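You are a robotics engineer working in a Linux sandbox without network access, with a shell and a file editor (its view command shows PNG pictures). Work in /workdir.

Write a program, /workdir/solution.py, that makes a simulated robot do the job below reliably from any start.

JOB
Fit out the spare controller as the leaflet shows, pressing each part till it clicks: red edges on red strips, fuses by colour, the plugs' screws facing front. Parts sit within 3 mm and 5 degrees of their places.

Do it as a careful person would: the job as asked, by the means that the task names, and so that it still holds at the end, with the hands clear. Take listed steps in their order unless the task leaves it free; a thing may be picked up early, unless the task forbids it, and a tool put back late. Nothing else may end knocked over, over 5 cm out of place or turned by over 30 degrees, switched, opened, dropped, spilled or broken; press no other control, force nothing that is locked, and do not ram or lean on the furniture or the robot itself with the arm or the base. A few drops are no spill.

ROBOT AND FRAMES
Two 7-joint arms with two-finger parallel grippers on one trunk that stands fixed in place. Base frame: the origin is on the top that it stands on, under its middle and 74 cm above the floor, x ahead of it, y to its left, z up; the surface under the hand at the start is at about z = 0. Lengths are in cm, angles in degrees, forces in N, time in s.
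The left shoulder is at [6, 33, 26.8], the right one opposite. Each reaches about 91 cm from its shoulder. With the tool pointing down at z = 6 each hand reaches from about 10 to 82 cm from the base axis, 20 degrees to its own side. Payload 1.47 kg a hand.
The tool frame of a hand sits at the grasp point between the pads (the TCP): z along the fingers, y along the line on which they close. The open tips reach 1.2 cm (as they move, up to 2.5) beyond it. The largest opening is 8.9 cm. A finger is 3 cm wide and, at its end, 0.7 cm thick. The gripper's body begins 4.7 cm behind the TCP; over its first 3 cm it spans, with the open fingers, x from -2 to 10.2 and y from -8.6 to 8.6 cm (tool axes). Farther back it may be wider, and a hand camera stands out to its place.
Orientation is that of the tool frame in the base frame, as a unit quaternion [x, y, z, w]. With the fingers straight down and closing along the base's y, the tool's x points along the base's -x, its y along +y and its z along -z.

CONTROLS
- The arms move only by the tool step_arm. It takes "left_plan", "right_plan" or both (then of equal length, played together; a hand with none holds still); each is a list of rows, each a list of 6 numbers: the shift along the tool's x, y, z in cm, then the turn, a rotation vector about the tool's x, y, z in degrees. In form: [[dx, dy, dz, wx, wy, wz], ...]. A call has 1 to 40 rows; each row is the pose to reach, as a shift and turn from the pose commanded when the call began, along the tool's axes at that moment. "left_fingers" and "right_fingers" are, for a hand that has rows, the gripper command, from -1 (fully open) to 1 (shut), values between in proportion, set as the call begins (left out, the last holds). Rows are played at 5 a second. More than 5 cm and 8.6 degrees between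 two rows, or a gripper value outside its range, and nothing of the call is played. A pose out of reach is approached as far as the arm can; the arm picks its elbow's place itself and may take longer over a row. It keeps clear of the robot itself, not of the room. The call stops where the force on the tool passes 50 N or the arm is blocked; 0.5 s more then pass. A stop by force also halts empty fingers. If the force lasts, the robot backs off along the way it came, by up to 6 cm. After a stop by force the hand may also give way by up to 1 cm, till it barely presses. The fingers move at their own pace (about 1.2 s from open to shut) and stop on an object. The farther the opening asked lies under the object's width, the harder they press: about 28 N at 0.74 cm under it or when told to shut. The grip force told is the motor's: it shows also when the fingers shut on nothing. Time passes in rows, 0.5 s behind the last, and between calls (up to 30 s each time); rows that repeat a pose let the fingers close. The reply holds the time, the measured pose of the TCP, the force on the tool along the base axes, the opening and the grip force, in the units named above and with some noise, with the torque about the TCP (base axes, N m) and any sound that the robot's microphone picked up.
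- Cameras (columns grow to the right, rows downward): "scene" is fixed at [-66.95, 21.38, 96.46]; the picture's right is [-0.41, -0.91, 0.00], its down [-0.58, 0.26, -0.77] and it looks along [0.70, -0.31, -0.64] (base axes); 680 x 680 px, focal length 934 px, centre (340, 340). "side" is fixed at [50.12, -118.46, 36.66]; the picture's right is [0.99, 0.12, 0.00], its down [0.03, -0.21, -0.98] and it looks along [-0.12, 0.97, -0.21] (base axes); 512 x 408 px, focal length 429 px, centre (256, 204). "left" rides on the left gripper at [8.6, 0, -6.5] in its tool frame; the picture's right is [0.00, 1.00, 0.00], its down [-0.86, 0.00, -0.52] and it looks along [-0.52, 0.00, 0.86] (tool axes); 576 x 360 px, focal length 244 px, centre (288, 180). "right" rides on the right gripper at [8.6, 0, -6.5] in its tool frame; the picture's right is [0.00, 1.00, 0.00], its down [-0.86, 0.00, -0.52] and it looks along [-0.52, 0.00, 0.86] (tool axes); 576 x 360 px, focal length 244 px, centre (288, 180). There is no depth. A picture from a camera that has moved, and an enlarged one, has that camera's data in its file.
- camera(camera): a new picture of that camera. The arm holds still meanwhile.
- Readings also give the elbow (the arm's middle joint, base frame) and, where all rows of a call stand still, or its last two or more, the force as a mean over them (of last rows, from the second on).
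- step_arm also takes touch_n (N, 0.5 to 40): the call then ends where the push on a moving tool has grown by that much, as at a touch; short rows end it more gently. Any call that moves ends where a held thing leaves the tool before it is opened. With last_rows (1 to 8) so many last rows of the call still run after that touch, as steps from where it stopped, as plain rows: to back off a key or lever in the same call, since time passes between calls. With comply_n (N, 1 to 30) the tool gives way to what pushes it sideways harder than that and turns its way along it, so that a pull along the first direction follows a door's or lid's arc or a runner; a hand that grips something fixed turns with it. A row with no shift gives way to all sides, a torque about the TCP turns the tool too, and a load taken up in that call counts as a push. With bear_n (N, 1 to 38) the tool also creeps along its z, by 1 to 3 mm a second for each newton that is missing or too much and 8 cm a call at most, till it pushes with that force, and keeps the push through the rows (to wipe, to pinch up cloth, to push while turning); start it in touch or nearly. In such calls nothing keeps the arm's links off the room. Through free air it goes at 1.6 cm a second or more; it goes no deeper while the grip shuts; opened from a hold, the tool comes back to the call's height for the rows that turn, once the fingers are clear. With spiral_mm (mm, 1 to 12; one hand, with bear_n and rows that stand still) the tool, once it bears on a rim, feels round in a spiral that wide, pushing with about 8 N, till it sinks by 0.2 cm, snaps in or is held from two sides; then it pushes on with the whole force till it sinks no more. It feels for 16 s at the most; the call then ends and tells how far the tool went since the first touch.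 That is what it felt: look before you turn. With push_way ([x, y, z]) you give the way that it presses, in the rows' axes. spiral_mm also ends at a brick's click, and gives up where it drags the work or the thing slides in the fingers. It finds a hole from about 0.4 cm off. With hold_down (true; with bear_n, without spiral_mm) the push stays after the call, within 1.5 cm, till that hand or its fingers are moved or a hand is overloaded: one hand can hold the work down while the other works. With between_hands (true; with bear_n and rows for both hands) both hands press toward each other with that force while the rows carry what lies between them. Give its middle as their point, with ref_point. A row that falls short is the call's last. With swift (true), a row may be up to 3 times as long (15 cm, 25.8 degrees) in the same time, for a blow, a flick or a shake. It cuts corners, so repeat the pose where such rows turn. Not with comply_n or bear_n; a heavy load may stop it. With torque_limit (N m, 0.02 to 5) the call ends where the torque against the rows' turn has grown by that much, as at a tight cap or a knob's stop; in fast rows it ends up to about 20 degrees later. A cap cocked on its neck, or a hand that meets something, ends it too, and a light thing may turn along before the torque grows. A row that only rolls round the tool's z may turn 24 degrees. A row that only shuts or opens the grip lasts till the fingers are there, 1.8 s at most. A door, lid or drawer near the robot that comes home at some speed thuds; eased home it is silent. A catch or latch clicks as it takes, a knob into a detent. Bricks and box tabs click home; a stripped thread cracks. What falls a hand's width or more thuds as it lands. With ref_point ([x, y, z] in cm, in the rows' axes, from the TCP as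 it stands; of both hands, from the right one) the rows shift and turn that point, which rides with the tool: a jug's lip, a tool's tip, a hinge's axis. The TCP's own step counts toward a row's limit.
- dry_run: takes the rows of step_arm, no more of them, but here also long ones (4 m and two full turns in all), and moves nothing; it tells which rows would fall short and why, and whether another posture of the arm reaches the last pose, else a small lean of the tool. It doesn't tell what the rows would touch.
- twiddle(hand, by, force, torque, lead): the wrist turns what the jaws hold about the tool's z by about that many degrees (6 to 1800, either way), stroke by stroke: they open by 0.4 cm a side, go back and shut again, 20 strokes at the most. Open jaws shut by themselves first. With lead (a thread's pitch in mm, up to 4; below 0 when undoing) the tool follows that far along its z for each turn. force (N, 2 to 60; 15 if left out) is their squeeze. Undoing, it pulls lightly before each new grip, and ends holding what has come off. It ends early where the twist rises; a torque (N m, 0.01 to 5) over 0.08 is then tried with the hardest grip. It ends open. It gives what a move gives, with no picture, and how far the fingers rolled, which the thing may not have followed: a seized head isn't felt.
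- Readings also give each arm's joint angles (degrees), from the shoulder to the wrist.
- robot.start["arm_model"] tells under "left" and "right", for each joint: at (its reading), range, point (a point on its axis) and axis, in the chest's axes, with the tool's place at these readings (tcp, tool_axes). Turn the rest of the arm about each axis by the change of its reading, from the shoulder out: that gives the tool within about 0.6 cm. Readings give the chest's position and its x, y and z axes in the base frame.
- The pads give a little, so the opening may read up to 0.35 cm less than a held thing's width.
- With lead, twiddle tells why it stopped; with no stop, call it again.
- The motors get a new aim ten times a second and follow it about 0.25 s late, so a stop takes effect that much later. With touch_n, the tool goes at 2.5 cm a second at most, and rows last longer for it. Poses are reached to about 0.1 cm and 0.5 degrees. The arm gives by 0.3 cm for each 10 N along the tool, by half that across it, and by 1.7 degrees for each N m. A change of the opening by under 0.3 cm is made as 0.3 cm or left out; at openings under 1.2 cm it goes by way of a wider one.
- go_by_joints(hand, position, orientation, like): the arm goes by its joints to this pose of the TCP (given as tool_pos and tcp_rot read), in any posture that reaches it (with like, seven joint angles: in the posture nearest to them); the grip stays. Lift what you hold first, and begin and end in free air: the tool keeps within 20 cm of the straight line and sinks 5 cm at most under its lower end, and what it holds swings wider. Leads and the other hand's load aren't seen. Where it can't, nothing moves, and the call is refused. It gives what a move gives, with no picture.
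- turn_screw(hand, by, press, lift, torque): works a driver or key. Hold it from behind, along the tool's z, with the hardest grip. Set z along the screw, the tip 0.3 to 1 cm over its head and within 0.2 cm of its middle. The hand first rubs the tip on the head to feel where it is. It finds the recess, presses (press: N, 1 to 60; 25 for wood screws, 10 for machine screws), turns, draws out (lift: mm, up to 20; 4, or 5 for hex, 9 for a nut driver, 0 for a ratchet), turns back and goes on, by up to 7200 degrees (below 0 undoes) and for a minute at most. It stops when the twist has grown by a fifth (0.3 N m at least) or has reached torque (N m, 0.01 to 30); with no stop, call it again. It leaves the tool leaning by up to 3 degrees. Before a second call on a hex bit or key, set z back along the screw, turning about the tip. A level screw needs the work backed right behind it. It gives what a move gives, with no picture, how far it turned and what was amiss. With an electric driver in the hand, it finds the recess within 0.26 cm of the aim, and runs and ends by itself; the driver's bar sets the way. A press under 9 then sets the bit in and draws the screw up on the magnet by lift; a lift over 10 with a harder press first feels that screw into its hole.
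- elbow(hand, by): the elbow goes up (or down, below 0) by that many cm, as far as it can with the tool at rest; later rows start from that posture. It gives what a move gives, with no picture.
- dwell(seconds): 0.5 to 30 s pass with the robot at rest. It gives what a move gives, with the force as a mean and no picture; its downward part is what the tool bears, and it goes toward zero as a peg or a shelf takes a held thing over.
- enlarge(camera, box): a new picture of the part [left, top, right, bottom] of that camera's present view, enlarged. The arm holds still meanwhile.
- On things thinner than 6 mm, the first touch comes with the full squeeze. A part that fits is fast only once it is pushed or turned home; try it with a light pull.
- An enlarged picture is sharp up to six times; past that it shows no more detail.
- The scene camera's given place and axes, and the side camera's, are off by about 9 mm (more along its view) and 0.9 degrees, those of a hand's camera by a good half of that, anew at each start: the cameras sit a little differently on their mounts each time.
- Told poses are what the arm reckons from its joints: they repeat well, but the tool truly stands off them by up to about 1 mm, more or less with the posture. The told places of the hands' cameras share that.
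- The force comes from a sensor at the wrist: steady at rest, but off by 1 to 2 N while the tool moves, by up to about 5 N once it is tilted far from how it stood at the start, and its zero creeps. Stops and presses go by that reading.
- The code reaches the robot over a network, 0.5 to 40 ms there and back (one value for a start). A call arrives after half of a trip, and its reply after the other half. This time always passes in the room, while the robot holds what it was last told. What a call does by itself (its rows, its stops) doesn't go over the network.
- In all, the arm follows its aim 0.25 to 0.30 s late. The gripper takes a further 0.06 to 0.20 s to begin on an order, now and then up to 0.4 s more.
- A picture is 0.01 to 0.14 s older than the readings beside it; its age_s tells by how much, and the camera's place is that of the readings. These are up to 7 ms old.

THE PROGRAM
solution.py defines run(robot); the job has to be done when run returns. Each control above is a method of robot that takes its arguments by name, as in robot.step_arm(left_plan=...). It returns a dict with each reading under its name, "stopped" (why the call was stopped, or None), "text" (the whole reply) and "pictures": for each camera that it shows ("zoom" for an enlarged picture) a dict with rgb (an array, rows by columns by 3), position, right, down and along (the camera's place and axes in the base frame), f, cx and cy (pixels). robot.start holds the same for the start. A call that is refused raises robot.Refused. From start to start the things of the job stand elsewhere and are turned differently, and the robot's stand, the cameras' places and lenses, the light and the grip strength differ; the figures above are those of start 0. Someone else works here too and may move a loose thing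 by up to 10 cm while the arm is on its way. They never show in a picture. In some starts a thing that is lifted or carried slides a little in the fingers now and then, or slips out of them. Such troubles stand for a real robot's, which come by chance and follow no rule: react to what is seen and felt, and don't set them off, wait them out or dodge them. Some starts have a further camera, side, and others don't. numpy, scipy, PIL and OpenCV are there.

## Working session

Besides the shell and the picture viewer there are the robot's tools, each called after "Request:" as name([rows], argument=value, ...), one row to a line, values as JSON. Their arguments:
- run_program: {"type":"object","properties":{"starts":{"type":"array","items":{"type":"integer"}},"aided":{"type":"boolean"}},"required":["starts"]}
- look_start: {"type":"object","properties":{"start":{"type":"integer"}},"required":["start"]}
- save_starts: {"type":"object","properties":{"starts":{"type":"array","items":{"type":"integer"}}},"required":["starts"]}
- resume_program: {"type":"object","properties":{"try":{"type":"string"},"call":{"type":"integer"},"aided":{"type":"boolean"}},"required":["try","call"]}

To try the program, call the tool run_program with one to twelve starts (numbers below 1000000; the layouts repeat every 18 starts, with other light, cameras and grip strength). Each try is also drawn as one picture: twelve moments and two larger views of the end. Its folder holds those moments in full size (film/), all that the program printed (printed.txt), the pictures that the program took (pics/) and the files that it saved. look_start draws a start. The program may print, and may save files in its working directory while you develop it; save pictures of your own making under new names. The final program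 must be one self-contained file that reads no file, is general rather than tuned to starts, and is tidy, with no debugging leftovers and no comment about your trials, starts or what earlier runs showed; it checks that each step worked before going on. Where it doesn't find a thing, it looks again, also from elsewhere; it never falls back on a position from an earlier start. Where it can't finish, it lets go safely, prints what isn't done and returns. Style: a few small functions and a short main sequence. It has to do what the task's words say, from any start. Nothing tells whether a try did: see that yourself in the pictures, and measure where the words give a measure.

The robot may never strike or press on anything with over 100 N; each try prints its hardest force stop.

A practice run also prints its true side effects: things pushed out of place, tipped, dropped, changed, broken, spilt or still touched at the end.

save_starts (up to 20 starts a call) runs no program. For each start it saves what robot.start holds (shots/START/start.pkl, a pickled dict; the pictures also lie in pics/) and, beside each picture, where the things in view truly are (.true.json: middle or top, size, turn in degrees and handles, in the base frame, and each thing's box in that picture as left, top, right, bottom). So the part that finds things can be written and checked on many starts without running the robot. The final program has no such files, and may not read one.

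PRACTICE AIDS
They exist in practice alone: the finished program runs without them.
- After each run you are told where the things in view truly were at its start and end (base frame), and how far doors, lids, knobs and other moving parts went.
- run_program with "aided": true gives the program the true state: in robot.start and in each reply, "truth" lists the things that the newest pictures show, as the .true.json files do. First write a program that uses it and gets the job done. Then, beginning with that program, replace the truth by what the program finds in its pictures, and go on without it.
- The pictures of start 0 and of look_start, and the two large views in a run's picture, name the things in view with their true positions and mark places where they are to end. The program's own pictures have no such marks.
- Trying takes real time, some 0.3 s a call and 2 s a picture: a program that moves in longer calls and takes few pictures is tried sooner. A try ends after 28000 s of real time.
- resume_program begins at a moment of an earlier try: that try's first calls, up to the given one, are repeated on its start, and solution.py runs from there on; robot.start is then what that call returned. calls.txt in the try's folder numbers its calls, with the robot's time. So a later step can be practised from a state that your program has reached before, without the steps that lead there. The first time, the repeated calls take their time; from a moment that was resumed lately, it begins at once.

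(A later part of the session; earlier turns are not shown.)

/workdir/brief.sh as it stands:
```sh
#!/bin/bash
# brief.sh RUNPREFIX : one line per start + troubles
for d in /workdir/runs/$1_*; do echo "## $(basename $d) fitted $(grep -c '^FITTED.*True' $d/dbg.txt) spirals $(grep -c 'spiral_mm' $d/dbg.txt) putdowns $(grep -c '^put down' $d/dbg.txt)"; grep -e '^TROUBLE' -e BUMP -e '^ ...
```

```bash
cd /workdir; ./brief.sh 035
```

```text
## 035_start0 fitted 14 spirals 2 putdowns 1
## 035_start13 fitted 14 spirals 0 putdowns 1
   ~ step_arm #435 t=644.8 ['stopped in row 4 (right hand): the held thing left the tool; the commanded pose is now the measured ']
TROUBLE relay the relay slipped out of the fingers t=645
TROUBLE 4-pole plug no hand can get at the 4-pole plug t=1012
TROUBLE 4-pole plug no hand can get at the 4-pole plug t=1050
TROUBLE 4-pole plug no hand can get at the 4-pole plug t=1085
   ~ step_arm #877 t=1312.7 ['stopped in row 3 (right hand): the held thing left the tool; the commanded pose is now the measured ']
## 035_start15 fitted 14 spirals 0 putdowns 4
   ~ step_arm #527 t=786.4 ['stopped in row 1 (left hand): the held thing left the tool; the commanded pose is now the measured o']
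TROUBLE red fuse the fingers missed the red fuse t=788
## 035_start6 fitted 12 spirals 3 putdowns 87
TROUBLE fan bridge there is no place to put the fan bridge down t=1309
## 035_start7 fitted 8 spirals 4 putdowns 5
TROUBLE red fuse the hands find no way to pass the red fuse t=1016
TROUBLE yellow fuse no hand can get at the yellow fuse t=1118
TROUBLE yellow fuse no hand can get at the yellow fuse t=1128
TROUBLE yellow fuse no hand can get at the yellow fuse t=1138
TROUBLE yellow fuse no hand can get at the yellow fuse t=1148
TROUBLE yellow fuse no hand can get at the yellow fuse t=1159
TROUBLE yellow fuse no hand can get at the yellow fuse t=1169
## 035_start8 fitted 14 spirals 3 putdowns 2
   BUMP {'bear_n': 32, 'push_way': [0.0, 0.0, 1.0], 'comply_n': 1} [('left_tool_pos', [24.28, -13.68, 7.08]), ('left_wrist_force', [0.2, -0.2, 0.1]), ('left_joint angles'
```

```bash
cd /workdir; ls; wc -l src/*; cat src/a_geometry.py src/b_models.py src/b_parts.py
```

```text
__pycache__
ba.py
brief.sh
build.py
cal005.npy
cal005b.npy
ck.py
dev.py
eng.py
exp
kin.py
lib.py
mfit.py
mfit2.py
mfit3.py
mont.py
o.sh
off.py
ortho.py
pf.py
pics
plan.py
rec.py
rec2.py
runs
shots
show.sh
solution.py
src
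start0
summ.py
summ2.py
t.py
truths.py
v
why.py
  114 src/a_geometry.py
   93 src/b_models.py
   73 src/b_parts.py
  275 src/c_arm.py
  231 src/d_vision.py
   35 src/e_cell.py
  134 src/f_survey.py
   83 src/g_finding.py
  272 src/h_handling.py
  142 src/i_fitting.py
 1452 total
"""Fits out the spare controller: drivers, processor, relay, fuses, plugs, fan bridge and fan.

Everything is modelled as coloured boxes. The hand cameras are calibrated on the controller, and a
part is located by fitting its model to enlarged pictures. A part that lies on its side is passed
from one hand to the other to bring it upright. Lengths are in cm, angles in degrees, and poses are
4 x 4 matrices in the base frame unless their name says otherwise.
"""
import collections
import functools
import itertools

import cv2
import numpy as np
from numpy.linalg import inv, norm
from scipy import ndimage
from scipy.optimize import least_squares
from scipy.spatial.transform import Rotation


class Trouble(Exception):
    """A step could not be planned, or its check failed."""


# ---------------------------------------------------------------- poses and boxes

def shift(x, y, z):
    pose = np.eye(4)
    pose[:3, 3] = x, y, z
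    return pose


def twist(six):
    """The pose given by a shift and a rotation vector."""
    pose = shift(*six[:3])
    pose[:3, :3] = Rotation.from_rotvec(six[3:], degrees=True).as_matrix()
    return pose


def untwist(pose):
    return np.r_[pose[:3, 3], Rotation.from_matrix(pose[:3, :3]).as_rotvec(degrees=True)]


def turn(axis, angle):
    return twist(angle * np.eye(6)[3 + "xyz".index(axis)])


def carry(pose, points):
    return points @ np.swapaxes(pose[..., :3, :3], -1, -2) + (pose[:3, 3] if pose.ndim == 2 else pose[:, None, :3, 3])


def heading(vector):
    return np.degrees(np.arctan2(vector[1], vector[0]))


PALETTE = dict(table=(135, 103, 72), red=(185, 50, 46), blue=(35, 80, 150), tray=(90, 150, 205),
               green=(65, 160, 95), pcb=(35, 90, 55), black=(42, 42, 42), white=(200, 200, 196),
               gold=(170, 135, 60), orange=(215, 115, 45), yellow=(212, 168, 42), metal=(170, 170, 168))
COLOURS = list(PALETTE)


def box(colour, x, y, dx, dy, bottom, top):
    return [(COLOURS.index(colour), x - dx / 2, y - dy / 2, bottom, x + dx / 2, y + dy / 2, top)]


def boxes(colour, xs, ys, dx, dy, bottom, top):
    return [box(colour, x, y, dx, dy, bottom, top)[0] for x in xs for y in ys]


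def walls(colour, x, y, outer, inner, bottom, top):
    """Four walls round a rectangular hole."""
    (ox, oy), (ix, iy) = outer, inner
    return (boxes(colour, x + BOTH * (ox + ix) / 4, [y], (ox - ix) / 2, oy, bottom, top)
            + boxes(colour, [x], y + BOTH * (oy + iy) / 4, ix, (oy - iy) / 2, bottom, top))


def row(count, pitch):
    return (np.arange(count) - (count - 1) / 2) * pitch


BOTH = row(2, 2)


class Model:
    """A rigid thing made of coloured boxes."""

    def __init__(self, pieces):
        pieces = np.array(pieces, float)
        self.colour, self.low, self.high = pieces[:, 0].astype(int), pieces[:, 1:4], pieces[:, 4:]
        self.middle = (self.low.min(0) + self.high.max(0)) / 2
        self.size = self.high.max(0) - self.low.min(0)
        self.corners = np.vstack([list(itertools.product(*zip(low, high))) for low, high in zip(self.low, self.high)])

    def hull(self):
        """One box round it all."""
        return Model([[0, *self.low.min(0), *self.high.max(0)]])

    @functools.lru_cache
    def skin(self, spacing):
        """Points on the faces of all boxes."""
        points = []
        for low, high in zip(self.low, self.high):
            steps = [np.linspace(0, 1, int(np.ceil(length / spacing)) + 1) for length in high - low]
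            grid = np.array(list(itertools.product(*steps)))
            points.append(low + grid[((grid == 0) | (grid == 1)).any(1)] * (high - low))
        return np.vstack(points)

    def distance(self, points):
        """How far points lie outside the boxes (negative inside)."""
        best = np.full(points.shape[:-1], np.inf)
        for low, high in zip(self.low, self.high):
            out = np.maximum(low - points, points - high)
            best = np.minimum(best, norm(np.maximum(out, 0), axis=-1) + np.minimum(out.max(-1), 0))
        return best
# ---------------------------------------------------------------- the things of the job
# The controller's frame has x to the right and y to the back, as in the leaflet's view from above.
# A part's frame is turned like the controller's once the part is fitted, with z = 0 at its lowest point.

PCB_TOP = 1.2
DRIVER_X = row(5, 2.8)
PLUG_X = {3: -5.6, 4: -0.8, 6: 5.0}
FUSE_X = dict(red=4.6, yellow=7.4)


def controller_model():
    z = PCB_TOP
    pieces = box("pcb", 0, 0, 17.3, 12.7, 0, z + .03) + walls("tray", 0, 0, (18, 13.4), (17.3, 12.7), 0, 1.58)
    pieces += boxes("tray", BOTH * 10.1, [0], 2.2, 2.4, 0, .4) + boxes("metal", DRIVER_X, [.8], .45, .45, z, 1.95)
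    for colour, side in (("red", -1), ("black", 1)):
        pieces += boxes(colour, DRIVER_X + side * .635, [.8], .377, 2.144, z, 2.05)
        pieces += box(colour, -5.4, -4 + side * 1.27, 3.92, .377, z, 2.05)
        pieces += walls("black", .8 + side * .6, -4, (1.2, 2.1), (.135, 1.045), z, 2.2)
        pieces += walls("tray", side * 8.1, .8, (1.0, 4.19), (.44, 3.635), z, 2.2)
    for poles, x in PLUG_X.items():
        pieces += walls("green", x, 5, (poles * .508 + .19, 1.095), (poles * .508 - .125, .775), z, 2.1)
    for colour, x in FUSE_X.items():
        pieces += walls("black", x, -4, (.745, 2.09), (.14, 1.52), z, 2.09) + box(colour, x, -4, 1.935, 3.23, z, z + .035)
    return Model(pieces)


def driver_model():
    return Model(box("red", -.637, 0, .286, 2.03, .58, 1.0) + box("black", .637, 0, .286, 2.03, .58, .83)
                 + box("white", .143, 0, 1.274, 2.03, .83, 1.0) + box("blue", 0, 0, .87, 1.3, 1.0, 2.29)
                 + boxes("gold", BOTH * .635, row(8, .254), .07, .07, 0, .58))


def processor_model():
    return Model(box("black", 0, 0, 4.99, 2.85, .84, 1.0) + box("red", 0, -1.27, 3.83, .33, .59, 1.01)
                 + box("black", 0, 1.27, 3.83, .26, .59, .84) + box("metal", .9, 0, 1.8, 1.6, 1.0, 1.3)
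                 + box("metal", -2.25, 0, .69, .87, 1.0, 1.27) + boxes("gold", row(15, .254), BOTH * 1.27, .07, .07, 0, .59))


def relay_model():
    return Model(box("orange", 0, 0, 2.27, 1.72, .82, 3.19) + boxes("gold", BOTH * .6, BOTH * .3, .07, .36, 0, .82))


def fuse_model(colour):
    return Model(box(colour, 0, 0, .36, 1.78, .655, 1.71) + box(colour, 0, 0, .5, 1.88, 1.71, 1.885)
                 + boxes("metal", [0], BOTH * .46, .07, .517, 0, .655))


def plug_model(poles):
    length, xs = poles * .508, row(poles, .508)
    return Model(box("green", 0, 0, length - .015, 1.285, .78, 2.06) + box("green", 0, 0, length - .19, .7, 0, .78)
                 + boxes("metal", xs, [-.69], .28, .1, 1.3, 1.58) + boxes("black", xs, [.105], .32, .4, 2.0, 2.063))


def bridge_model():
    return Model(boxes("white", BOTH * 8.1, [0], .37, 3.52, 0, 3.5) + boxes("white", BOTH * 7.8, [0], 1.02, 4.82, 3.5, 3.8)
                 + boxes("white", [0], BOTH * 1.98, 14.58, .86, 3.5, 3.8) + boxes("white", BOTH * 2.5, [0], 1.26, 3.1, 3.5, 3.8)
                 + walls("white", 0, 0, (4.68, 4.68), (4.08, 4.08), 3.8, 4.3))


def fan_model():
    return Model(box("black", 0, 0, 3.99, 3.99, 0, 1.48) + boxes("white", [0], [0], 1.45, .8, 1.48, 1.49)
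                 + boxes("white", [0], [0], .8, 1.45, 1.48, 1.49))


CONTROLLER = controller_model()
LITTER = Model(box("table", 0, 0, 400, 400, -10, 4.4))     # the layer in which loose parts may lie
LEAFLET_HEIGHT, LEAFLET_SLOPE = 27, 1.45


# ---------------------------------------------------------------- the robot's own shape

DOWN = turn("y", 180)
CAMERA = np.array([[0, -.856, -.517, 8.62], [1, 0, 0, 0], [0, -.517, .856, -6.5], [0, 0, 0, 1]])
FULL_OPENING = 8.9
MAST = Model(box("black", 0, 0, 9.8, 6, 0, 9) + box("black", 0, 0, 6, 9.8, 0, 9) + box("black", 0, 0, 8, 8, 0, 9)
             + box("black", -2, 0, 18.5, 5.4, 8.5, 12) + box("black", -2, 0, 6, 4.4, 12, 40) + box("black", -6, 0, 10, 6, 40, 90))
PALM = Model(box("white", 0, 0, 6.4, 9, -8, -4) + box("white", 0, 0, 7.6, 10.4, -18, -8)
             + box("black", -4.9, 0, 2.6, 3.6, -12.3, -8) + box("black", 8.9, 0, 3.4, 3.2, -10.2, -6.4))


def tip_length(opening):
    """How far the finger tips reach beyond the TCP; the linkage swings them forward as they shut."""
    return np.sqrt(5.5 ** 2 - (opening / 2 - .9) ** 2) - 3


@functools.lru_cache
def finger_model(opening, travel=0):
    """Both fingers; `travel` adds the room that each sweeps as it shuts."""
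    half, tip = opening / 2, tip_length(opening)
    return Model(boxes("black", [0], BOTH * (half + .33 - travel / 2), 3.1, .66 + travel, tip - 4, tip)
                 + boxes("black", [0], BOTH * (half + 1), 1.6, .7, tip - 4, tip - .45)
                 + boxes("black", [0], BOTH * (half + 1.4), 3.1, 2.4, tip - 6.5, tip - 4)
                 + boxes("black", [0], BOTH * (half + 3.3), 1.4, 1.6, tip - 9, tip - 4.5))
# ---------------------------------------------------------------- parts and ways to hold them

class Grip:
    """The tool's pose in the part's frame, and the width that the fingers close on."""

    def __init__(self, tool, width, cost):
        self.tool, self.width, self.cost = tool, width, cost


def grip_at(axis, width, tip, lean, flip, cost):
    """Fingers closing along the part's x or y, their tips at `tip`, leaning away from straight down."""
    tool = shift(*tip) @ turn("z", 90 * (axis == "x")) @ turn("y", lean) @ DOWN @ turn("z", 180 * flip)
    return Grip(tool @ shift(0, 0, -tip_length(width)), width, cost)


def top_grips(*ways):
    """Grips for fitting, from (axis, width, height of the tips), the best first."""
    return [grip_at(axis, width, (0, 0, height), 0, flip, k) for k, (axis, width, height) in enumerate(ways) for flip in (0, 1)]


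def low_grips(ceiling, *ways, leans=(90, 105)):
    """Grips from the side or from below that leave the part free above `ceiling`, from (axis, width, reach past the middle)."""
    grips = []
    for (axis, width, reach), flip in itertools.product(ways, (0, 1)):
        grips.append(grip_at(axis, width, (0, 0, ceiling), 180, flip, 1))
        for side, lean in itertools.product(BOTH, leans):
            tip = turn("z", 90 * (axis == "x")) @ shift(-side * reach, 0, ceiling) @ turn("y", side * lean) @ shift(side * 1.55, 0, 0)
            grips.append(grip_at(axis, width, tip[:3, 3], side * lean, flip, (lean - leans[0]) / 10))
    return grips


class Part:
    """A part: its seat on the controller, how deep it goes in, its ways to lie on the bench and to be held."""

    def __init__(self, name, colour, model, seat, depth, rests, top, low, symmetry=1, hole=0):
        self.name, self.colour, self.model, self.depth, self.top, self.low = name, colour, model, depth, top, low
        self.hole = hole            # the width of an opening in its top, which pressing fingers have to span
        self.seats = [shift(*seat) @ turn("z", 360 * k / symmetry) for k in range(symmetry)]
        turns = [turn(axis, angle) for axis, angle in rests]
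        self.rests = [shift(*-carry(t, model.middle)[:2], -carry(t, model.corners)[:, 2].min()) @ t for t in turns]
        sizes = (model.high - model.low)[model.colour == COLOURS.index(colour)]
        self.area = (sizes * np.roll(sizes, 1, 1)).sum() / 2    # how much of its colour shows, on average
        self.fitted = False
        self.left_at = None         # its pose, if it was left loose in its socket


def part_list():
    """The parts in the leaflet's order."""
    upright, upturned, sides = [("x", 0)], [("x", 180)], [("x", -90), ("x", 90), ("y", -90), ("y", 90)]
    parts = [Part(f"stepper driver {k + 1}", "blue", driver_model(), (x, .8, 1.47), .58,
                  [("y", -105), ("y", 105), ("x", -106), ("x", 106)] + upright + upturned,
                  top_grips(("y", 1.3, 1.15), ("y", 1.3, 1.5)), low_grips(1.2, ("y", 2.03, .5), ("x", 1.56, .7)))
             for k, x in enumerate(DRIVER_X)]
    parts.append(Part("processor board", "black", processor_model(), (-5.4, -4, 1.46), .59, upright + upturned,
                      top_grips(("x", 5.05, .42), ("y", 2.85, .66)), low_grips(1.1, ("y", 2.85, 0))))
    parts.append(Part("relay", "orange", relay_model(), (.8, -4, 1.38), .82, sides[::2] + upright + upturned,
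                      top_grips(("x", 2.27, 1.6), ("x", 2.27, 2.2), ("y", 1.72, 2.2)), low_grips(1.85, ("x", 2.27, .55), ("y", 1.72, .8)),
                      symmetry=2))
    for colour, x in FUSE_X.items():
        fuse = Part(f"{colour} fuse", colour, fuse_model(colour), (x, -4, 1.435), .655, [("y", -87)],
                    top_grips(("y", 1.85, .9), ("y", 1.85, 1.42), ("x", .5, .9)), low_grips(1.2, ("y", 1.8, .2), leans=[87]), symmetry=2)
        fuse.rests.append(shift(0, 0, .5))
        parts.append(fuse)
    for poles, x in PLUG_X.items():
        length = poles * .508
        parts.append(Part(f"{poles}-pole plug", "green", plug_model(poles), (x, 5, 1.32), .78, upright + sides + upturned,
                          top_grips(("x", length, 1.05), ("x", length, 1.52), ("y", 1.3, 1.05)),
                          low_grips(1.27, ("x", length, .4), ("y", 1.3, length / 2 - .3))))
    parts.append(Part("fan bridge", "white", bridge_model(), (0, .8, 1.3), .9, upright + upturned + sides[:1],
                      top_grips(("y", 4.82, 3.15)), [], symmetry=2, hole=3.8))
    parts.append(Part("fan", "black", fan_model(), (0, .8, 5.1), .5, upright + upturned,
                      top_grips(("x", 3.99, .7), ("y", 3.99, .7)), low_grips(1.2, ("x", 3.99, 0), ("y", 3.99, 0)), symmetry=4))
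    return parts
```

```bash
cd /workdir; cat src/c_arm.py src/d_vision.py
```

```text
# ---------------------------------------------------------------- arms

LIFT = 7            # how far above a grip the hand arrives and leaves


class Chain:
    """Kinematics of one arm, for many postures at once."""

    def __init__(self, model, chest):
        self.at, self.axis = np.array(model["at"]), np.array(model["axis"])
        self.low, self.high = np.array(model["range"]).T
        self.low[1] = -75                   # leaning back further, the arm may change its posture unasked
        self.hand = np.sign(self.axis[0, 2])    # the arms are mirror images
        self.point = np.array(model["point"]) + chest
        self.tool = shift(*np.add(model["tcp"], chest))
        self.tool[:3, :3] = Rotation.from_matrix(np.transpose(model["tool_axes"])).as_matrix()

    def forward(self, postures):
        """The tool poses, and the points and axes of the joints."""
        turns = (np.atleast_2d(postures) - self.at)[:, :, None] * self.axis
        spin = Rotation.from_rotvec(turns.reshape(-1, 3), degrees=True).as_matrix().reshape(-1, 7, 3, 3)
        links = np.tile(np.eye(4), (len(spin), 7, 1, 1))
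        links[..., :3, :3], links[..., :3, 3] = spin, self.point - np.einsum("njab,jb->nja", spin, self.point)
        for joint in range(1, 7):
            links[:, joint] = links[:, joint - 1] @ links[:, joint]
        points, axes = (np.einsum("njab,jb->nja", links[..., :3, :3], v) for v in (self.point, self.axis))
        return links[:, 6] @ self.tool, points + links[..., :3, 3], axes

    def solve(self, goals, postures, relax=1.0, steps=30):
        """Damped least squares; while `relax` acts, the joints drift off their ends and the elbow keeps its swing."""
        q = np.array(postures, float)
        swing = q[:, 2].copy()
        for step in range(steps):
            tool, points, axes = self.forward(q)
            spin = Rotation.from_matrix(goals[..., :3, :3] @ tool[:, :3, :3].transpose(0, 2, 1)).as_rotvec()
            error = np.c_[(goals[..., :3, 3] - tool[:, :3, 3]) / 30, spin][..., None]
            jt = np.concatenate([np.cross(axes, tool[:, None, :3, 3] - points) / 30, axes], 2)
            j = jt.transpose(0, 2, 1)
            pull = .6 * (np.clip(q, self.low + 25, self.high - 25) - q) + np.outer(swing - q[:, 2], np.eye(7)[2]) * .1
            pull = np.radians(pull)[..., None] * relax * (step < steps - 5)
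            move = (pull + jt @ np.linalg.solve(j @ jt + 1e-3 * np.eye(6), error - j @ pull))[..., 0]
            q += np.degrees(move) / np.maximum(1, 2 * abs(move).max(1))[:, None]
            q[:, ::2] = (q[:, ::2] + 180) % 360 - 180 if relax else q[:, ::2]
            q[:, 1::2] = np.clip(q, self.low, self.high)[:, 1::2]
        return q, (norm(error[..., 0], axis=1) < 2e-3) & (self.leeway(q).min(1) > (7 if relax else 2))

    def leeway(self, postures):
        return np.minimum(postures - self.low, self.high - postures)

    def postures(self, goals):
        """Postures that reach the goals, and the number of the goal that each one reaches."""
        shapes = np.array([(0, 0, 0, 110, 0, 80, 0), (0, 0, 0, 110, 75, 50, 0), (-40, -20, 45, 150, 35, 50, 0),
                           (-75, -15, 65, 160, -148, -35, 0), (-75, 15, 80, 155, 148, -30, 0)])
        shapes = np.vstack([shapes, shapes[1:] * [-1, 1, -1, 1, -1, 1, 1]])
        seeds = np.vstack([shapes + self.hand * heading(goal[:3, 3] - self.point[0]) * np.eye(7)[0] for goal in goals])
        index = np.repeat(np.arange(len(goals)), len(shapes))
        rolls = (inv(self.forward(seeds)[0]) @ np.array(goals)[index])[:, :2, :2]
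        seeds[:, 6] = self.hand * np.degrees(np.arctan2(rolls[:, 1, 0] - rolls[:, 0, 1], rolls[:, 0, 0] + rolls[:, 1, 1]))
        q, solved = self.solve(np.array(goals)[index], seeds)
        return q[solved], index[solved]

    def balls(self, postures):
        """Tool poses, and centres and radii of balls that cover the arm from the shoulder to the wrist."""
        tool, p, axes = self.forward(postures)
        spans = [(0, 2, (.2, .45, .7, .9), 7.5), (3, 4, (.15, .3, .45), 7.5), (3, 4, (.6, .8, 1), 6), (4, 6, (.35,), 6)]
        balls = [(p[:, joint] + side * reach * axes[:, joint], radius) for joint, reach, radius in ((1, 5, 7), (3, 7, 7)) for side in BOTH]
        balls += [(p[:, a] + t * (p[:, b] - p[:, a]), radius) for a, b, ts, radius in spans for t in ts]
        balls += [(p[:, 6] - 8 * tool[:, :3, 2], 5.5)]
        return tool, np.stack([centre for centre, _ in balls], 1), np.array([radius for _, radius in balls])


class Arm:
    """One arm with its gripper and camera."""

    def __init__(self, cell, side):
        self.cell, self.side = cell, side
        self.chain = Chain(cell.state["arm_model"][side], cell.state["chest position"])
        self.base = self.chain.point[0] * [1, 1, 0]
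        self.target = self.pose     # the pose last commanded, from which rows count
        self.mount = np.eye(4)      # how the camera sits off its told place
        self.balance = None         # gains that take out the camera's colour cast
        self.part = None            # what the fingers hold ...
        self.held = None            # ... and its pose in the tool frame

    def read(self, name):
        return np.array(self.cell.state[f"{self.side}_{name}"])

    @property
    def other(self):
        return next(arm for arm in self.cell.arms if arm is not self)

    @property
    def joints(self):
        return self.read("joint angles")

    @property
    def opening(self):
        return float(self.read("opening"))

    @property
    def pose(self):
        pose = shift(*self.read("tool_pos"))
        pose[:3, :3] = Rotation.from_quat(self.read("tcp_rot")).as_matrix()
        return pose

    def clearance(self, postures, obstacles, other=None, opening=None):
        """For each posture, the least distance to the obstacles, the arms' bases and the other arm (in posture `other`)."""
        tool, centres, radii = self.chain.balls(postures)
        shape = [PALM.skin(4), finger_model(opening or self.opening).skin(3.5)]
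        if self.part:
            shape.append(carry(self.held, self.part.model.hull.skin(3)))
        points = np.concatenate([carry(tool, np.vstack(shape)), centres], 1)
        pad = np.r_[np.zeros(points.shape[1] - len(radii)), radii]
        gaps = [model.distance(carry(inv(pose), points)) - pad for model, pose in obstacles]
        for arm in self.cell.arms:
            column = norm(points - np.clip(points, arm.base, arm.chain.point[0]), axis=-1) - 5.3 - pad
            gaps.append(column if arm is not self else np.delete(column, np.s_[-len(radii):-5], 1))
        gaps += [np.delete(norm(points - centres[:, [k]], axis=-1) - 6 - pad, np.s_[-len(radii):-2], 1) for k in (0, 1, 4, 5)]
        if other is not False:
            tool, centres, radii = self.other.chain.balls(self.other.joints if other is None else other)
            gaps += [norm(points - centres[:, [k]], axis=-1) - radius - pad for k, radius in enumerate(radii)]
            gaps += [model.distance(carry(inv(tool), points)) - pad for model in (PALM, finger_model(self.other.opening))]
        return np.min([gap.min(1) for gap in gaps], 0)

    def route(self, goal):
        """Postures to pass on a clear way to the goal posture, or None."""
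        start, obstacles = self.joints, self.cell.obstacles()
        ends = self.clearance([start, goal], obstacles) - .3

        def clear(a, b):
            steps = np.linspace(a, b, int(abs(b - a).max() / 4) + 3)
            margin = np.min([end + abs(steps - q).max(1) / 15 for end, q in zip(ends, (start, goal))], 0)
            return (self.clearance(steps, obstacles) > np.minimum(margin, 2)).all()

        if clear(start, goal):
            return [goal]
        spread = np.random.default_rng(0).normal(size=(240, 7)) * np.linspace(.2, 1.4, 240)[:, None]
        middles = start + np.resize([.5, .2, .8], 240)[:, None] * (goal - start)
        vias = np.clip(middles + spread * [35, 25, 15, 25, 25, 30, 50], self.chain.low + 15, self.chain.high - 15)
        vias = vias[self.clearance(vias, obstacles) > 3]
        firsts, lasts = [], []
        for via in vias[np.argsort(norm(vias - start, axis=1) + norm(vias - goal, axis=1))][:60]:
            there, on = clear(start, via), clear(via, goal)
            if there and on:
                return [via, goal]
            firsts, lasts = firsts + [via] * int(there), lasts + [via] * int(on)
        return next(([a, b, goal] for a in firsts[:6] for b in lasts[:6] if clear(a, b)), None)

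    def swing(self, posture):
        """Goes straight to a posture by the joints, in halves where the tool's way bows much. False if it ends elsewhere."""
        start = self.joints
        tools = self.chain.forward(np.linspace(start, posture, 9))[0]
        if norm((tools - np.linspace(tools[0], tools[-1], 9))[:, :3, 3], axis=1).max() < 6:
            try:
                reply = self.cell.call("go_by_joints", hand=self.side, position=tools[-1, :3, 3].tolist(), like=posture.tolist(),
                                       orientation=Rotation.from_matrix(tools[-1, :3, :3]).as_quat().tolist())
                self.target = self.pose if reply["stopped"] else tools[-1]
                self.check_hold()
                if reply["stopped"]:
                    raise Trouble(f"the {self.side} arm met something on its way")
                if abs(self.joints - posture).max() > 25: dev.P('FLIP', self.side, start, posture, self.joints)  # dev
                return abs(self.joints - posture).max() < 30
            except self.cell.robot.Refused:
                dev.P('REFUSED', self.side, start, posture)  # dev
                if abs(posture - start).max() < 12:
                    return False
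        return self.swing((start + posture) / 2) and self.swing(posture)

    def travel(self, posture):
        """Goes to a posture by a clear way. False if it can't."""
        for _ in range(3):
            vias = self.route(posture)
            if vias is None:
                break
            if all(self.swing(via) for via in vias):
                return True
        return False

    def strain(self, postures):
        """How cramped postures are."""
        ends = np.maximum(0, 25 - self.chain.leeway(postures)).sum(1)
        return (abs(postures[:, 2]) + np.maximum(0, abs(postures[:, 4]) - 90) + ends * 3) / 70

    def options(self, goals, costs=0, margin=1.5, other=None, opening=None):
        """The clear ways to stand at the goals, as (cost, number of the goal, posture), the cheapest first."""
        q, index = self.chain.postures(goals)
        if not len(q):
            return []
        room = self.clearance(q, self.cell.obstacles(), other, opening)
        cost = self.strain(q) + abs(q - self.joints).max(1) / 150 + np.resize(costs, len(goals))[index] + np.maximum(0, 3 - room) / 4
        cost += self.cell.random.random(len(q)) * self.cell.setbacks
        return [(cost[k], index[k], q[k]) for k in np.argsort(cost) if room[k] > margin]

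    def can_advance(self, posture, goal, opening):
        """Whether the tool can go on from a posture to a goal close by."""
        q, solved = self.chain.solve(goal, [posture], relax=0, steps=8)
        return solved[0] and self.clearance(q, self.cell.tall, False, opening)[0] > .4

    def park(self, other=None):
        """Goes high up and near its own base, well clear of the other arm (in posture `other`). False if it can't."""
        now, shapes = self.joints, ((-48, 128, 100), (-42, 100, 120), (-35, 60, 80))
        spots = np.array([(bearing, lean, 0, elbow, 0, wrist, np.clip(now[6], -90, 90))
                          for lean, elbow, wrist in shapes for bearing in (-15, -45, 15, 40, -80, -120)])
        room, away = self.clearance(spots, self.cell.obstacles(), other), abs(spots - now).max(1)
        cost = np.where(away < 3, -9, np.arange(len(spots)) * .15 + away / 100) + np.maximum(0, 10 - room) / 3
        return any(away[k] < 3 or self.travel(spots[k]) for k in np.argsort(cost)[:8] if room[k] > 3)

    def go(self, posture):
        """Sends the other arm out of the way and goes to a posture. False if it can't."""
        return (self.other.park(posture) or self.park() and self.other.park(posture)) and self.travel(posture)

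    def step(self, rows, **options):
        reply = self.cell.call("step_arm", **{self.side + "_plan": np.array(rows, float).tolist()}, **options)
        goal = self.target @ twist(rows[-1])
        lag = untwist(inv(goal) @ self.pose)
        if "bear_n" in options or norm(lag[:2]) > .25 or norm(lag[3:]) > 1.5:
            self.target = self.pose
        else:
            self.target = goal @ shift(0, 0, lag[2] * bool(reply["stopped"] or abs(lag[2]) > .25))
        self.check_hold()
        return reply

    def move(self, goal, pace=2.5, **options):
        """Moves the tool in a straight line, by `pace` cm a row at the most. False if it doesn't get there."""
        way = untwist(inv(self.target) @ goal)
        count = int(np.clip(np.ceil(max(norm(way[:3]) / pace, norm(way[3:]) / 7)), 1, 39))
        reply = self.step([way * min(1, (k + 1) / count) for k in range(count + 1)], **options)
        return not reply["stopped"] and norm((goal - self.pose)[:3, 3]) < .3

    def line_up(self, goal):
        """Moves to a pose in free air, and nudges the tool till its sticky joints have it there."""
        self.move(goal)
        for _ in range(4):
            miss = (goal - self.pose)[:3, 3]
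            if norm(miss[:2]) > .035:
                self.move(shift(*miss * .8) @ self.target)
        self.target = self.pose

    def fingers(self, opening):
        self.step([[0] * 6], **{self.side + "_fingers": float(np.clip(1 - 2 * opening / FULL_OPENING, -1, 1))})

    def rise(self, height=LIFT):
        self.move(shift(0, 0, height) @ self.target, pace=1.5)

    def check_hold(self):
        if self.part and self.opening < .15:
            name, self.part = self.part.name, None
            raise Trouble(f"the {name} slipped out of the fingers")

    def enlarged(self, middle, share):
        """An enlarged picture of a share of the view's width; its middle is given in shares of the view, too."""
        frame, half = np.array(self.cell.start["pictures"][self.side]["rgb"].shape[1::-1]), np.clip(share, 1 / 6, 1) / 2
        middle = np.clip(middle, half, 1 - half)
        corners = np.r_[(middle - half) * frame, (middle + half) * frame].round().astype(int).tolist()
        return View(self.cell.call("enlarge", camera=self.side, box=corners)["pictures"]["zoom"], self)

    def picture(self, target=None, width=None):
        """A picture from this hand; with a target, enlarged to show `width` cm round it."""
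        if target is None:
            return View(self.cell.call("camera", camera=self.side)["pictures"][self.side], self)
        lens = self.cell.start["pictures"][self.side]
        x, y, depth = carry(inv(self.pose @ CAMERA @ self.mount), np.array(target, float))
        scale = lens["f"] / depth / np.array(lens["rgb"].shape[1::-1])
        return self.enlarged(.5 + scale * [x, y], width * scale[1])

    def aim(self, target, distance, elevations, bearings=range(0, 360, 30), rolls=(0,)):
        """Points the camera at a target. A bearing is the way it looks, seen from above; the first elevation is preferred.

        False if the hand can't get there.
        """
        angles = list(itertools.product(elevations, bearings, rolls))
        cameras = [shift(*target) @ turn("z", bearing + 90) @ turn("x", 90 + elevation) @ shift(0, 0, -distance) @ turn("z", roll)
                   for elevation, bearing, roll in angles]
        ways = self.options(cameras @ inv(CAMERA @ self.mount), [abs(angle[0] - elevations[0]) / 8 for angle in angles])
        return any(self.travel(posture) for _, _, posture in ways[:8])
# ---------------------------------------------------------------- fitting models to pictures

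def tone(rgb):
    """Brightness and two hues, on a log scale so that shade changes little but the first."""
    r, g, b = np.moveaxis(np.log(np.asarray(rgb, np.float32) + 12), -1, 0)
    return np.stack([(r + g + b) / 6, (r - b) * .7, g - (r + b) / 2], -1)


def colour_table():
    """How unlike (0 to 1) every RGB value is to each colour, allowing for shade and glare."""
    tones = tone(np.stack(np.meshgrid(*[np.arange(2, 256, 4)] * 3, indexing="ij"), -1))
    table = np.ones((len(PALETTE), 64, 64, 64), np.float32)
    for unlike, (name, rgb) in zip(table, PALETTE.items()):
        shades = (.55, .75, 1, 1.25) if name == "white" else (.3, .42, .55, .75, 1, 1.25)
        for shade, glare in itertools.product(shades, (0, 15) if name == "table" else (0, 15, 35, 65, 110)):
            miss = np.square((tones - tone(np.multiply(rgb, shade) + glare)) / np.float32([.2, .22, .17])).sum(-1)
            np.minimum(unlike, miss + glare / 250, out=unlike)
    return table


UNLIKE = colour_table()
LEAST_UNLIKE = UNLIKE.min(0)


class View:
    """A picture from a hand's camera, balanced so that the bench has its usual hue."""

    def __init__(self, picture, arm):
        self.arm, self.tool = arm, arm.pose
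        self.rgb, self.f = picture["rgb"], picture["f"]
        self.centre = np.array([picture["cx"], picture["cy"]]) - .5
        self.size = np.array(self.rgb.shape[1::-1])
        smooth = cv2.GaussianBlur(self.rgb.astype(np.float32), (0, 0), .7)
        if arm.balance is None:
            bench = (abs(tone(smooth) - tone(PALETTE["table"])) < [.5, .22, .13]).all(-1)
            arm.balance = PALETTE["table"] / np.median(smooth[bench], 0) if bench.any() else np.ones(3)
        self.tone = tone(smooth * arm.balance)
        self.levels = np.minimum(smooth * arm.balance / 4, 63).astype(np.uint8)
        self.told = shift(*picture["position"])
        self.told[:3, :3] = Rotation.from_matrix(np.transpose([picture[k] for k in ("right", "down", "along")])).as_matrix()

    @property
    def pose(self):
        return self.told @ self.arm.mount

    def pixels(self, points):
        """Where points given in the camera's frame show."""
        return points[..., :2] / np.maximum(points[..., 2:], .1) * self.f + self.centre

    def project(self, points):
        return self.pixels(carry(inv(self.pose), np.asarray(points, float)))

    def rays(self, pixels):
        return np.c_[(pixels - self.centre) / self.f, np.ones(len(pixels))]

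    def ground(self, pixels, height=0):
        """The points at a height that pixels show."""
        rays, origin = self.rays(pixels) @ self.pose[:3, :3].T, self.pose[:3, 3]
        return origin + rays * (height - origin[2]) / np.minimum(rays[:, 2:], -.05)

    def unlike(self, colour):
        return UNLIKE[COLOURS.index(colour)][tuple(np.moveaxis(self.levels, -1, 0))]

    def bench(self):
        """Where the bare bench shows."""
        off = self.tone - tone(PALETTE["table"])
        wooden = (off[..., 0] > -.42) & (off[..., 0] < .25) & (off[..., 1] > -.14) & (off[..., 1] < .2) & (abs(off[..., 2]) < .1)
        return ndimage.binary_opening(wooden, np.ones((3, 3)), border_value=1)

    def mask(self, colour):
        """Where a colour shows."""
        mask = self.unlike(colour) < np.minimum(.8, LEAST_UNLIKE[tuple(np.moveaxis(self.levels, -1, 0))] + .08)
        if colour not in ("black", "white"):
            mask &= norm(self.tone[..., 1:], axis=-1) > .55 * norm(tone(PALETTE[colour])[1:])
        return mask & ~self.bench

    def lookup(self, mask, points):
        """What a mask of the picture holds where points show; False for those out of view."""
        pixels = self.project(points).reshape(len(points), -1, 2).astype(np.float32)
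        return cv2.remap(np.uint8(mask), pixels, None, cv2.INTER_NEAREST).reshape(np.shape(points)[:-1]) > 0

    def likeness(self, pixels):
        """For each colour, how much more (up to 1) pixels look like it than like the bench."""
        levels = cv2.remap(self.levels, pixels.astype(np.float32), None, cv2.INTER_NEAREST)
        unlike = UNLIKE[:, levels[..., 0], levels[..., 1], levels[..., 2]]
        return (unlike[0] - unlike) * ((pixels >= 0) & (pixels < self.size - 1)).all(-1)


def cast(scene, rays):
    """Depth, colour and normal of what rays meet in a scene of (model, pose in the camera's frame)."""
    depth, colour, normal = np.full(len(rays), 1e3), np.zeros(len(rays), int), np.zeros((len(rays), 3))
    every = np.arange(len(rays))
    for model, pose in scene:
        origin, slopes = inv(pose)[:3, 3], (1 / (rays @ pose[:3, :3] + 1e-9)).astype(np.float32).T[:, :, None]
        low, high = ((side - origin).astype(np.float32).T[:, None] * slopes for side in (model.low, model.high))
        entries = np.minimum(low, high)
        entry = entries.max(0)
        entry[(entry > np.maximum(low, high).min(0)) | (entry < 0)] = 2e3
        first = entry.argmin(1)
        hit = entry[every, first] < depth
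        depth[hit], colour[hit] = entry[every, first][hit], model.colour[first[hit]]
        normal[hit] = pose[:3, :3].T[entries[:, every, first].argmax(0)[hit]]
    return depth, colour, normal


def shaded(view, colour, normal):
    """The tone expected of faces with these colours and normals."""
    light = np.where(colour > 0, .55 + .45 * abs(normal @ view.told[2, :3]), .8)
    return tone(np.array(list(PALETTE.values()), float)[colour] * light[:, None])


def outline(view, model, pose, others, spacing):
    """Visible points on a model's edges, with their pixels, the edges' normals and the expected contrast."""
    step = spacing * norm(carry(pose, model.middle)) / view.f
    points, axes = [], []
    for low, size in zip(model.low, model.high - model.low):
        for axis, (a, b) in itertools.product(range(3), itertools.product((0, 1), repeat=2)):
            count = int(size[axis] / step + .6) * (size.min() > .02)      # a label adds colour only
            along = np.outer((np.arange(count) + .5) / max(count, 1), np.eye(3)[axis])
            points.append(low + (np.roll([0, a, b], axis) + along) * size)
            axes += [axis] * count
    points = np.vstack(points)
    seen = carry(pose, points)
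    pixels = view.pixels(seen)
    across = (view.pixels(seen + .01 * pose[:3, :3].T[axes]) - pixels)[:, ::-1] * [1, -1]
    inside = (seen[:, 2] > 1) & (pixels > 4).all(1) & (pixels < view.size - 5).all(1)
    points, seen, pixels, across = points[inside], seen[inside], pixels[inside], across[inside]
    across /= norm(across, axis=1)[:, None] + 1e-9
    one, two = (cast([(model, pose), *others], view.rays(pixels + side * .25 * across)) for side in BOTH)
    differ = one[1] != two[1]
    visible = abs(np.minimum(one[0], two[0]) - seen[:, 2]) < .04 + seen[:, 2] / view.f
    visible &= differ | (abs((one[2] * two[2]).sum(1)) < .9)
    contrast = (shaded(view, *two[1:]) - shaded(view, *one[1:])) * differ[:, None]
    return points[visible], pixels[visible], across[visible], contrast[visible]


def snap(view, pixels, across, contrast, radius):
    """The picture's edges next to the expected ones, and how distinct they are. A wide search looks at coarse edges only."""
    scale = max(1, radius / 6)
    tones = cv2.GaussianBlur(view.tone, (0, 0), .7 * scale) if scale > 1 else view.tone
    steps = np.arange(-radius - scale, radius + 1.1 * scale, scale / 2)
    lines = pixels[:, None] + steps[:, None] * across[:, None]
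    profile = sum(cv2.remap(tones, np.float32(lines + side * across[:, None, ::-1] * [1, -1]), None, cv2.INTER_LINEAR,
                            borderMode=cv2.BORDER_REPLICATE) for side in (-1.5, 0, 1.5)) / 3
    slope, steps, strength = profile[:, 2:] - profile[:, :-2], steps[2:-2], norm(contrast, axis=1)[:, None]
    slope = np.where(strength > .15, (slope * contrast[:, None]).sum(2) / (strength + 1e-9), norm(slope, axis=2) * (scale == 1))
    peaks = slope[:, 1:-1] * (slope[:, 1:-1] >= slope[:, 2:]) * (slope[:, 1:-1] > slope[:, :-2])
    best, every = (peaks * np.exp(-(steps / radius) ** 2)).argmax(1), np.arange(len(pixels))
    a, b, c = (slope[every, best + k] for k in range(3))
    offset = steps[best] + scale / 4 * np.clip((a - c) / (a - 2 * b + c - 1e-9), -1, 1)
    return pixels + offset[:, None] * across, np.clip(b / .08 / scale ** .5, 0, 1) * (peaks[every, best] > .015)


def fit(sights, spread, radii=(12, 6, 3, 3), spacing=7):
    """Finds the values for which models best meet the edges in pictures.

    sights(values) lists (view, model, its pose in the camera's frame, other such models and poses).
    The values are expected near zero, within `spread`. Also returns each sight's share of edges met.
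    """
    values, prior = np.zeros(len(spread)), np.diag(1 / np.square(spread))
    for radius in radii:
        edges = []
        for view, model, pose, others in sights(values):
            points, pixels, across, contrast = outline(view, model, pose, others, spacing)
            found, weight = snap(view, pixels, across, contrast, radius) if len(points) else (pixels, np.zeros(0))
            edges.append((points, across, found, weight))

        def misses(at):
            return np.concatenate([((view.pixels(carry(pose, points)) - found) * across).sum(1)
                                   for (view, _, pose, _), (points, across, found, _) in zip(sights(at), edges)])

        miss, weight = misses(values), np.concatenate([edge[3] for edge in edges])
        slopes = np.transpose([(misses(values + 1e-4 * unit) - miss) / 1e-4 for unit in np.eye(len(values))])
        change = np.zeros(len(values))
        for _ in range(8):
            trust = weight / (1 + ((miss + slopes @ change) / (radius / 4)) ** 2) / (2 * radius)
            change = -np.linalg.solve(slopes.T @ (slopes * trust[:, None]) + prior, slopes.T @ (trust * miss) + prior @ values)
        values = values + change
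    met = np.split(weight * (abs(miss + slopes @ change) < 1.3), np.cumsum([len(edge[0]) for edge in edges])[:-1])
    return values, np.array([share.sum() / (len(share) + 5) for share in met])


def lattice(view, model, point, count, fineness):
    """A square of pixels round a point, `fineness` of them across the model, and the area (cm2) of each."""
    step = norm(model.size) / fineness
    offsets = np.stack(np.meshgrid(row(count, 1), row(count, 1)), -1)
    return view.project(point) + offsets * step * view.f / max(carry(inv(view.pose), point)[2], 1), step ** 2


def resemblance(view, model, pose, others=()):
    """The area that has the colours of a model in this pose, less the area that is bare bench; and the whole area."""
    pixels, area = lattice(view, model, carry(pose, model.middle), 72, 64)
    rays, eye = view.rays(pixels.reshape(-1, 2)), inv(view.pose)
    depth, colour, _ = cast([(model, eye @ pose)], rays)
    shown = depth < cast([(other, eye @ place) for other, place in others], rays)[0]
    return view.likeness(pixels).reshape(len(COLOURS), -1)[colour[shown], shown].sum() * area, shown.sum() * area


def guesses(view, model, rest, spot, count):
    """The likeliest poses of a model that lies near a spot in a given way, turned any way about the vertical."""
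    found, eye = [], inv(view.pose)
    middle = carry(shift(*spot[:2], 0) @ rest, model.middle)
    wide, narrow = (lattice(view, model, middle, size, 28)[0] for size in (55, 31))
    windows = np.lib.stride_tricks.sliding_window_view(view.likeness(wide), (25, 25), (1, 2))
    for angle in range(0, 360, 10):
        pose = shift(*spot[:2], 0) @ turn("z", angle) @ rest
        colour = cast([(model, eye @ pose)], view.rays(narrow.reshape(-1, 2)))[1].reshape(31, 31)
        score = windows[(colour[colour > 0], *np.nonzero(colour))].sum(0)
        down, right = np.unravel_index(score.argmax(), score.shape)
        found.append((score.max(), shift(*view.ground(wide[None, down + 15, right + 15], middle[2])[0] - middle) @ pose))
    best = []
    for _, pose in sorted(found, key=lambda guess: -guess[0]):
        if len(best) < count and all(norm(untwist(inv(pose) @ other)[3:]) > 45 for other in best):
            best.append(pose)
    return best


def settle(views, model, pose, spread, others=(), radii=(14, 7, 3, 3)):
    """Fits a model's pose to pictures, within `spread` along and about the base's axes. Also returns the share of edges met."""
    pivot = shift(*carry(pose, model.middle))

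    def moved(values):
        return pivot @ twist(values) @ inv(pivot) @ pose

    def sights(values):
        return [(view, model, inv(view.pose) @ moved(values), [(other, inv(view.pose) @ place) for other, place in others])
                for view in views]

    values, shares = fit(sights, spread, radii)
    return moved(values), shares.mean()
```

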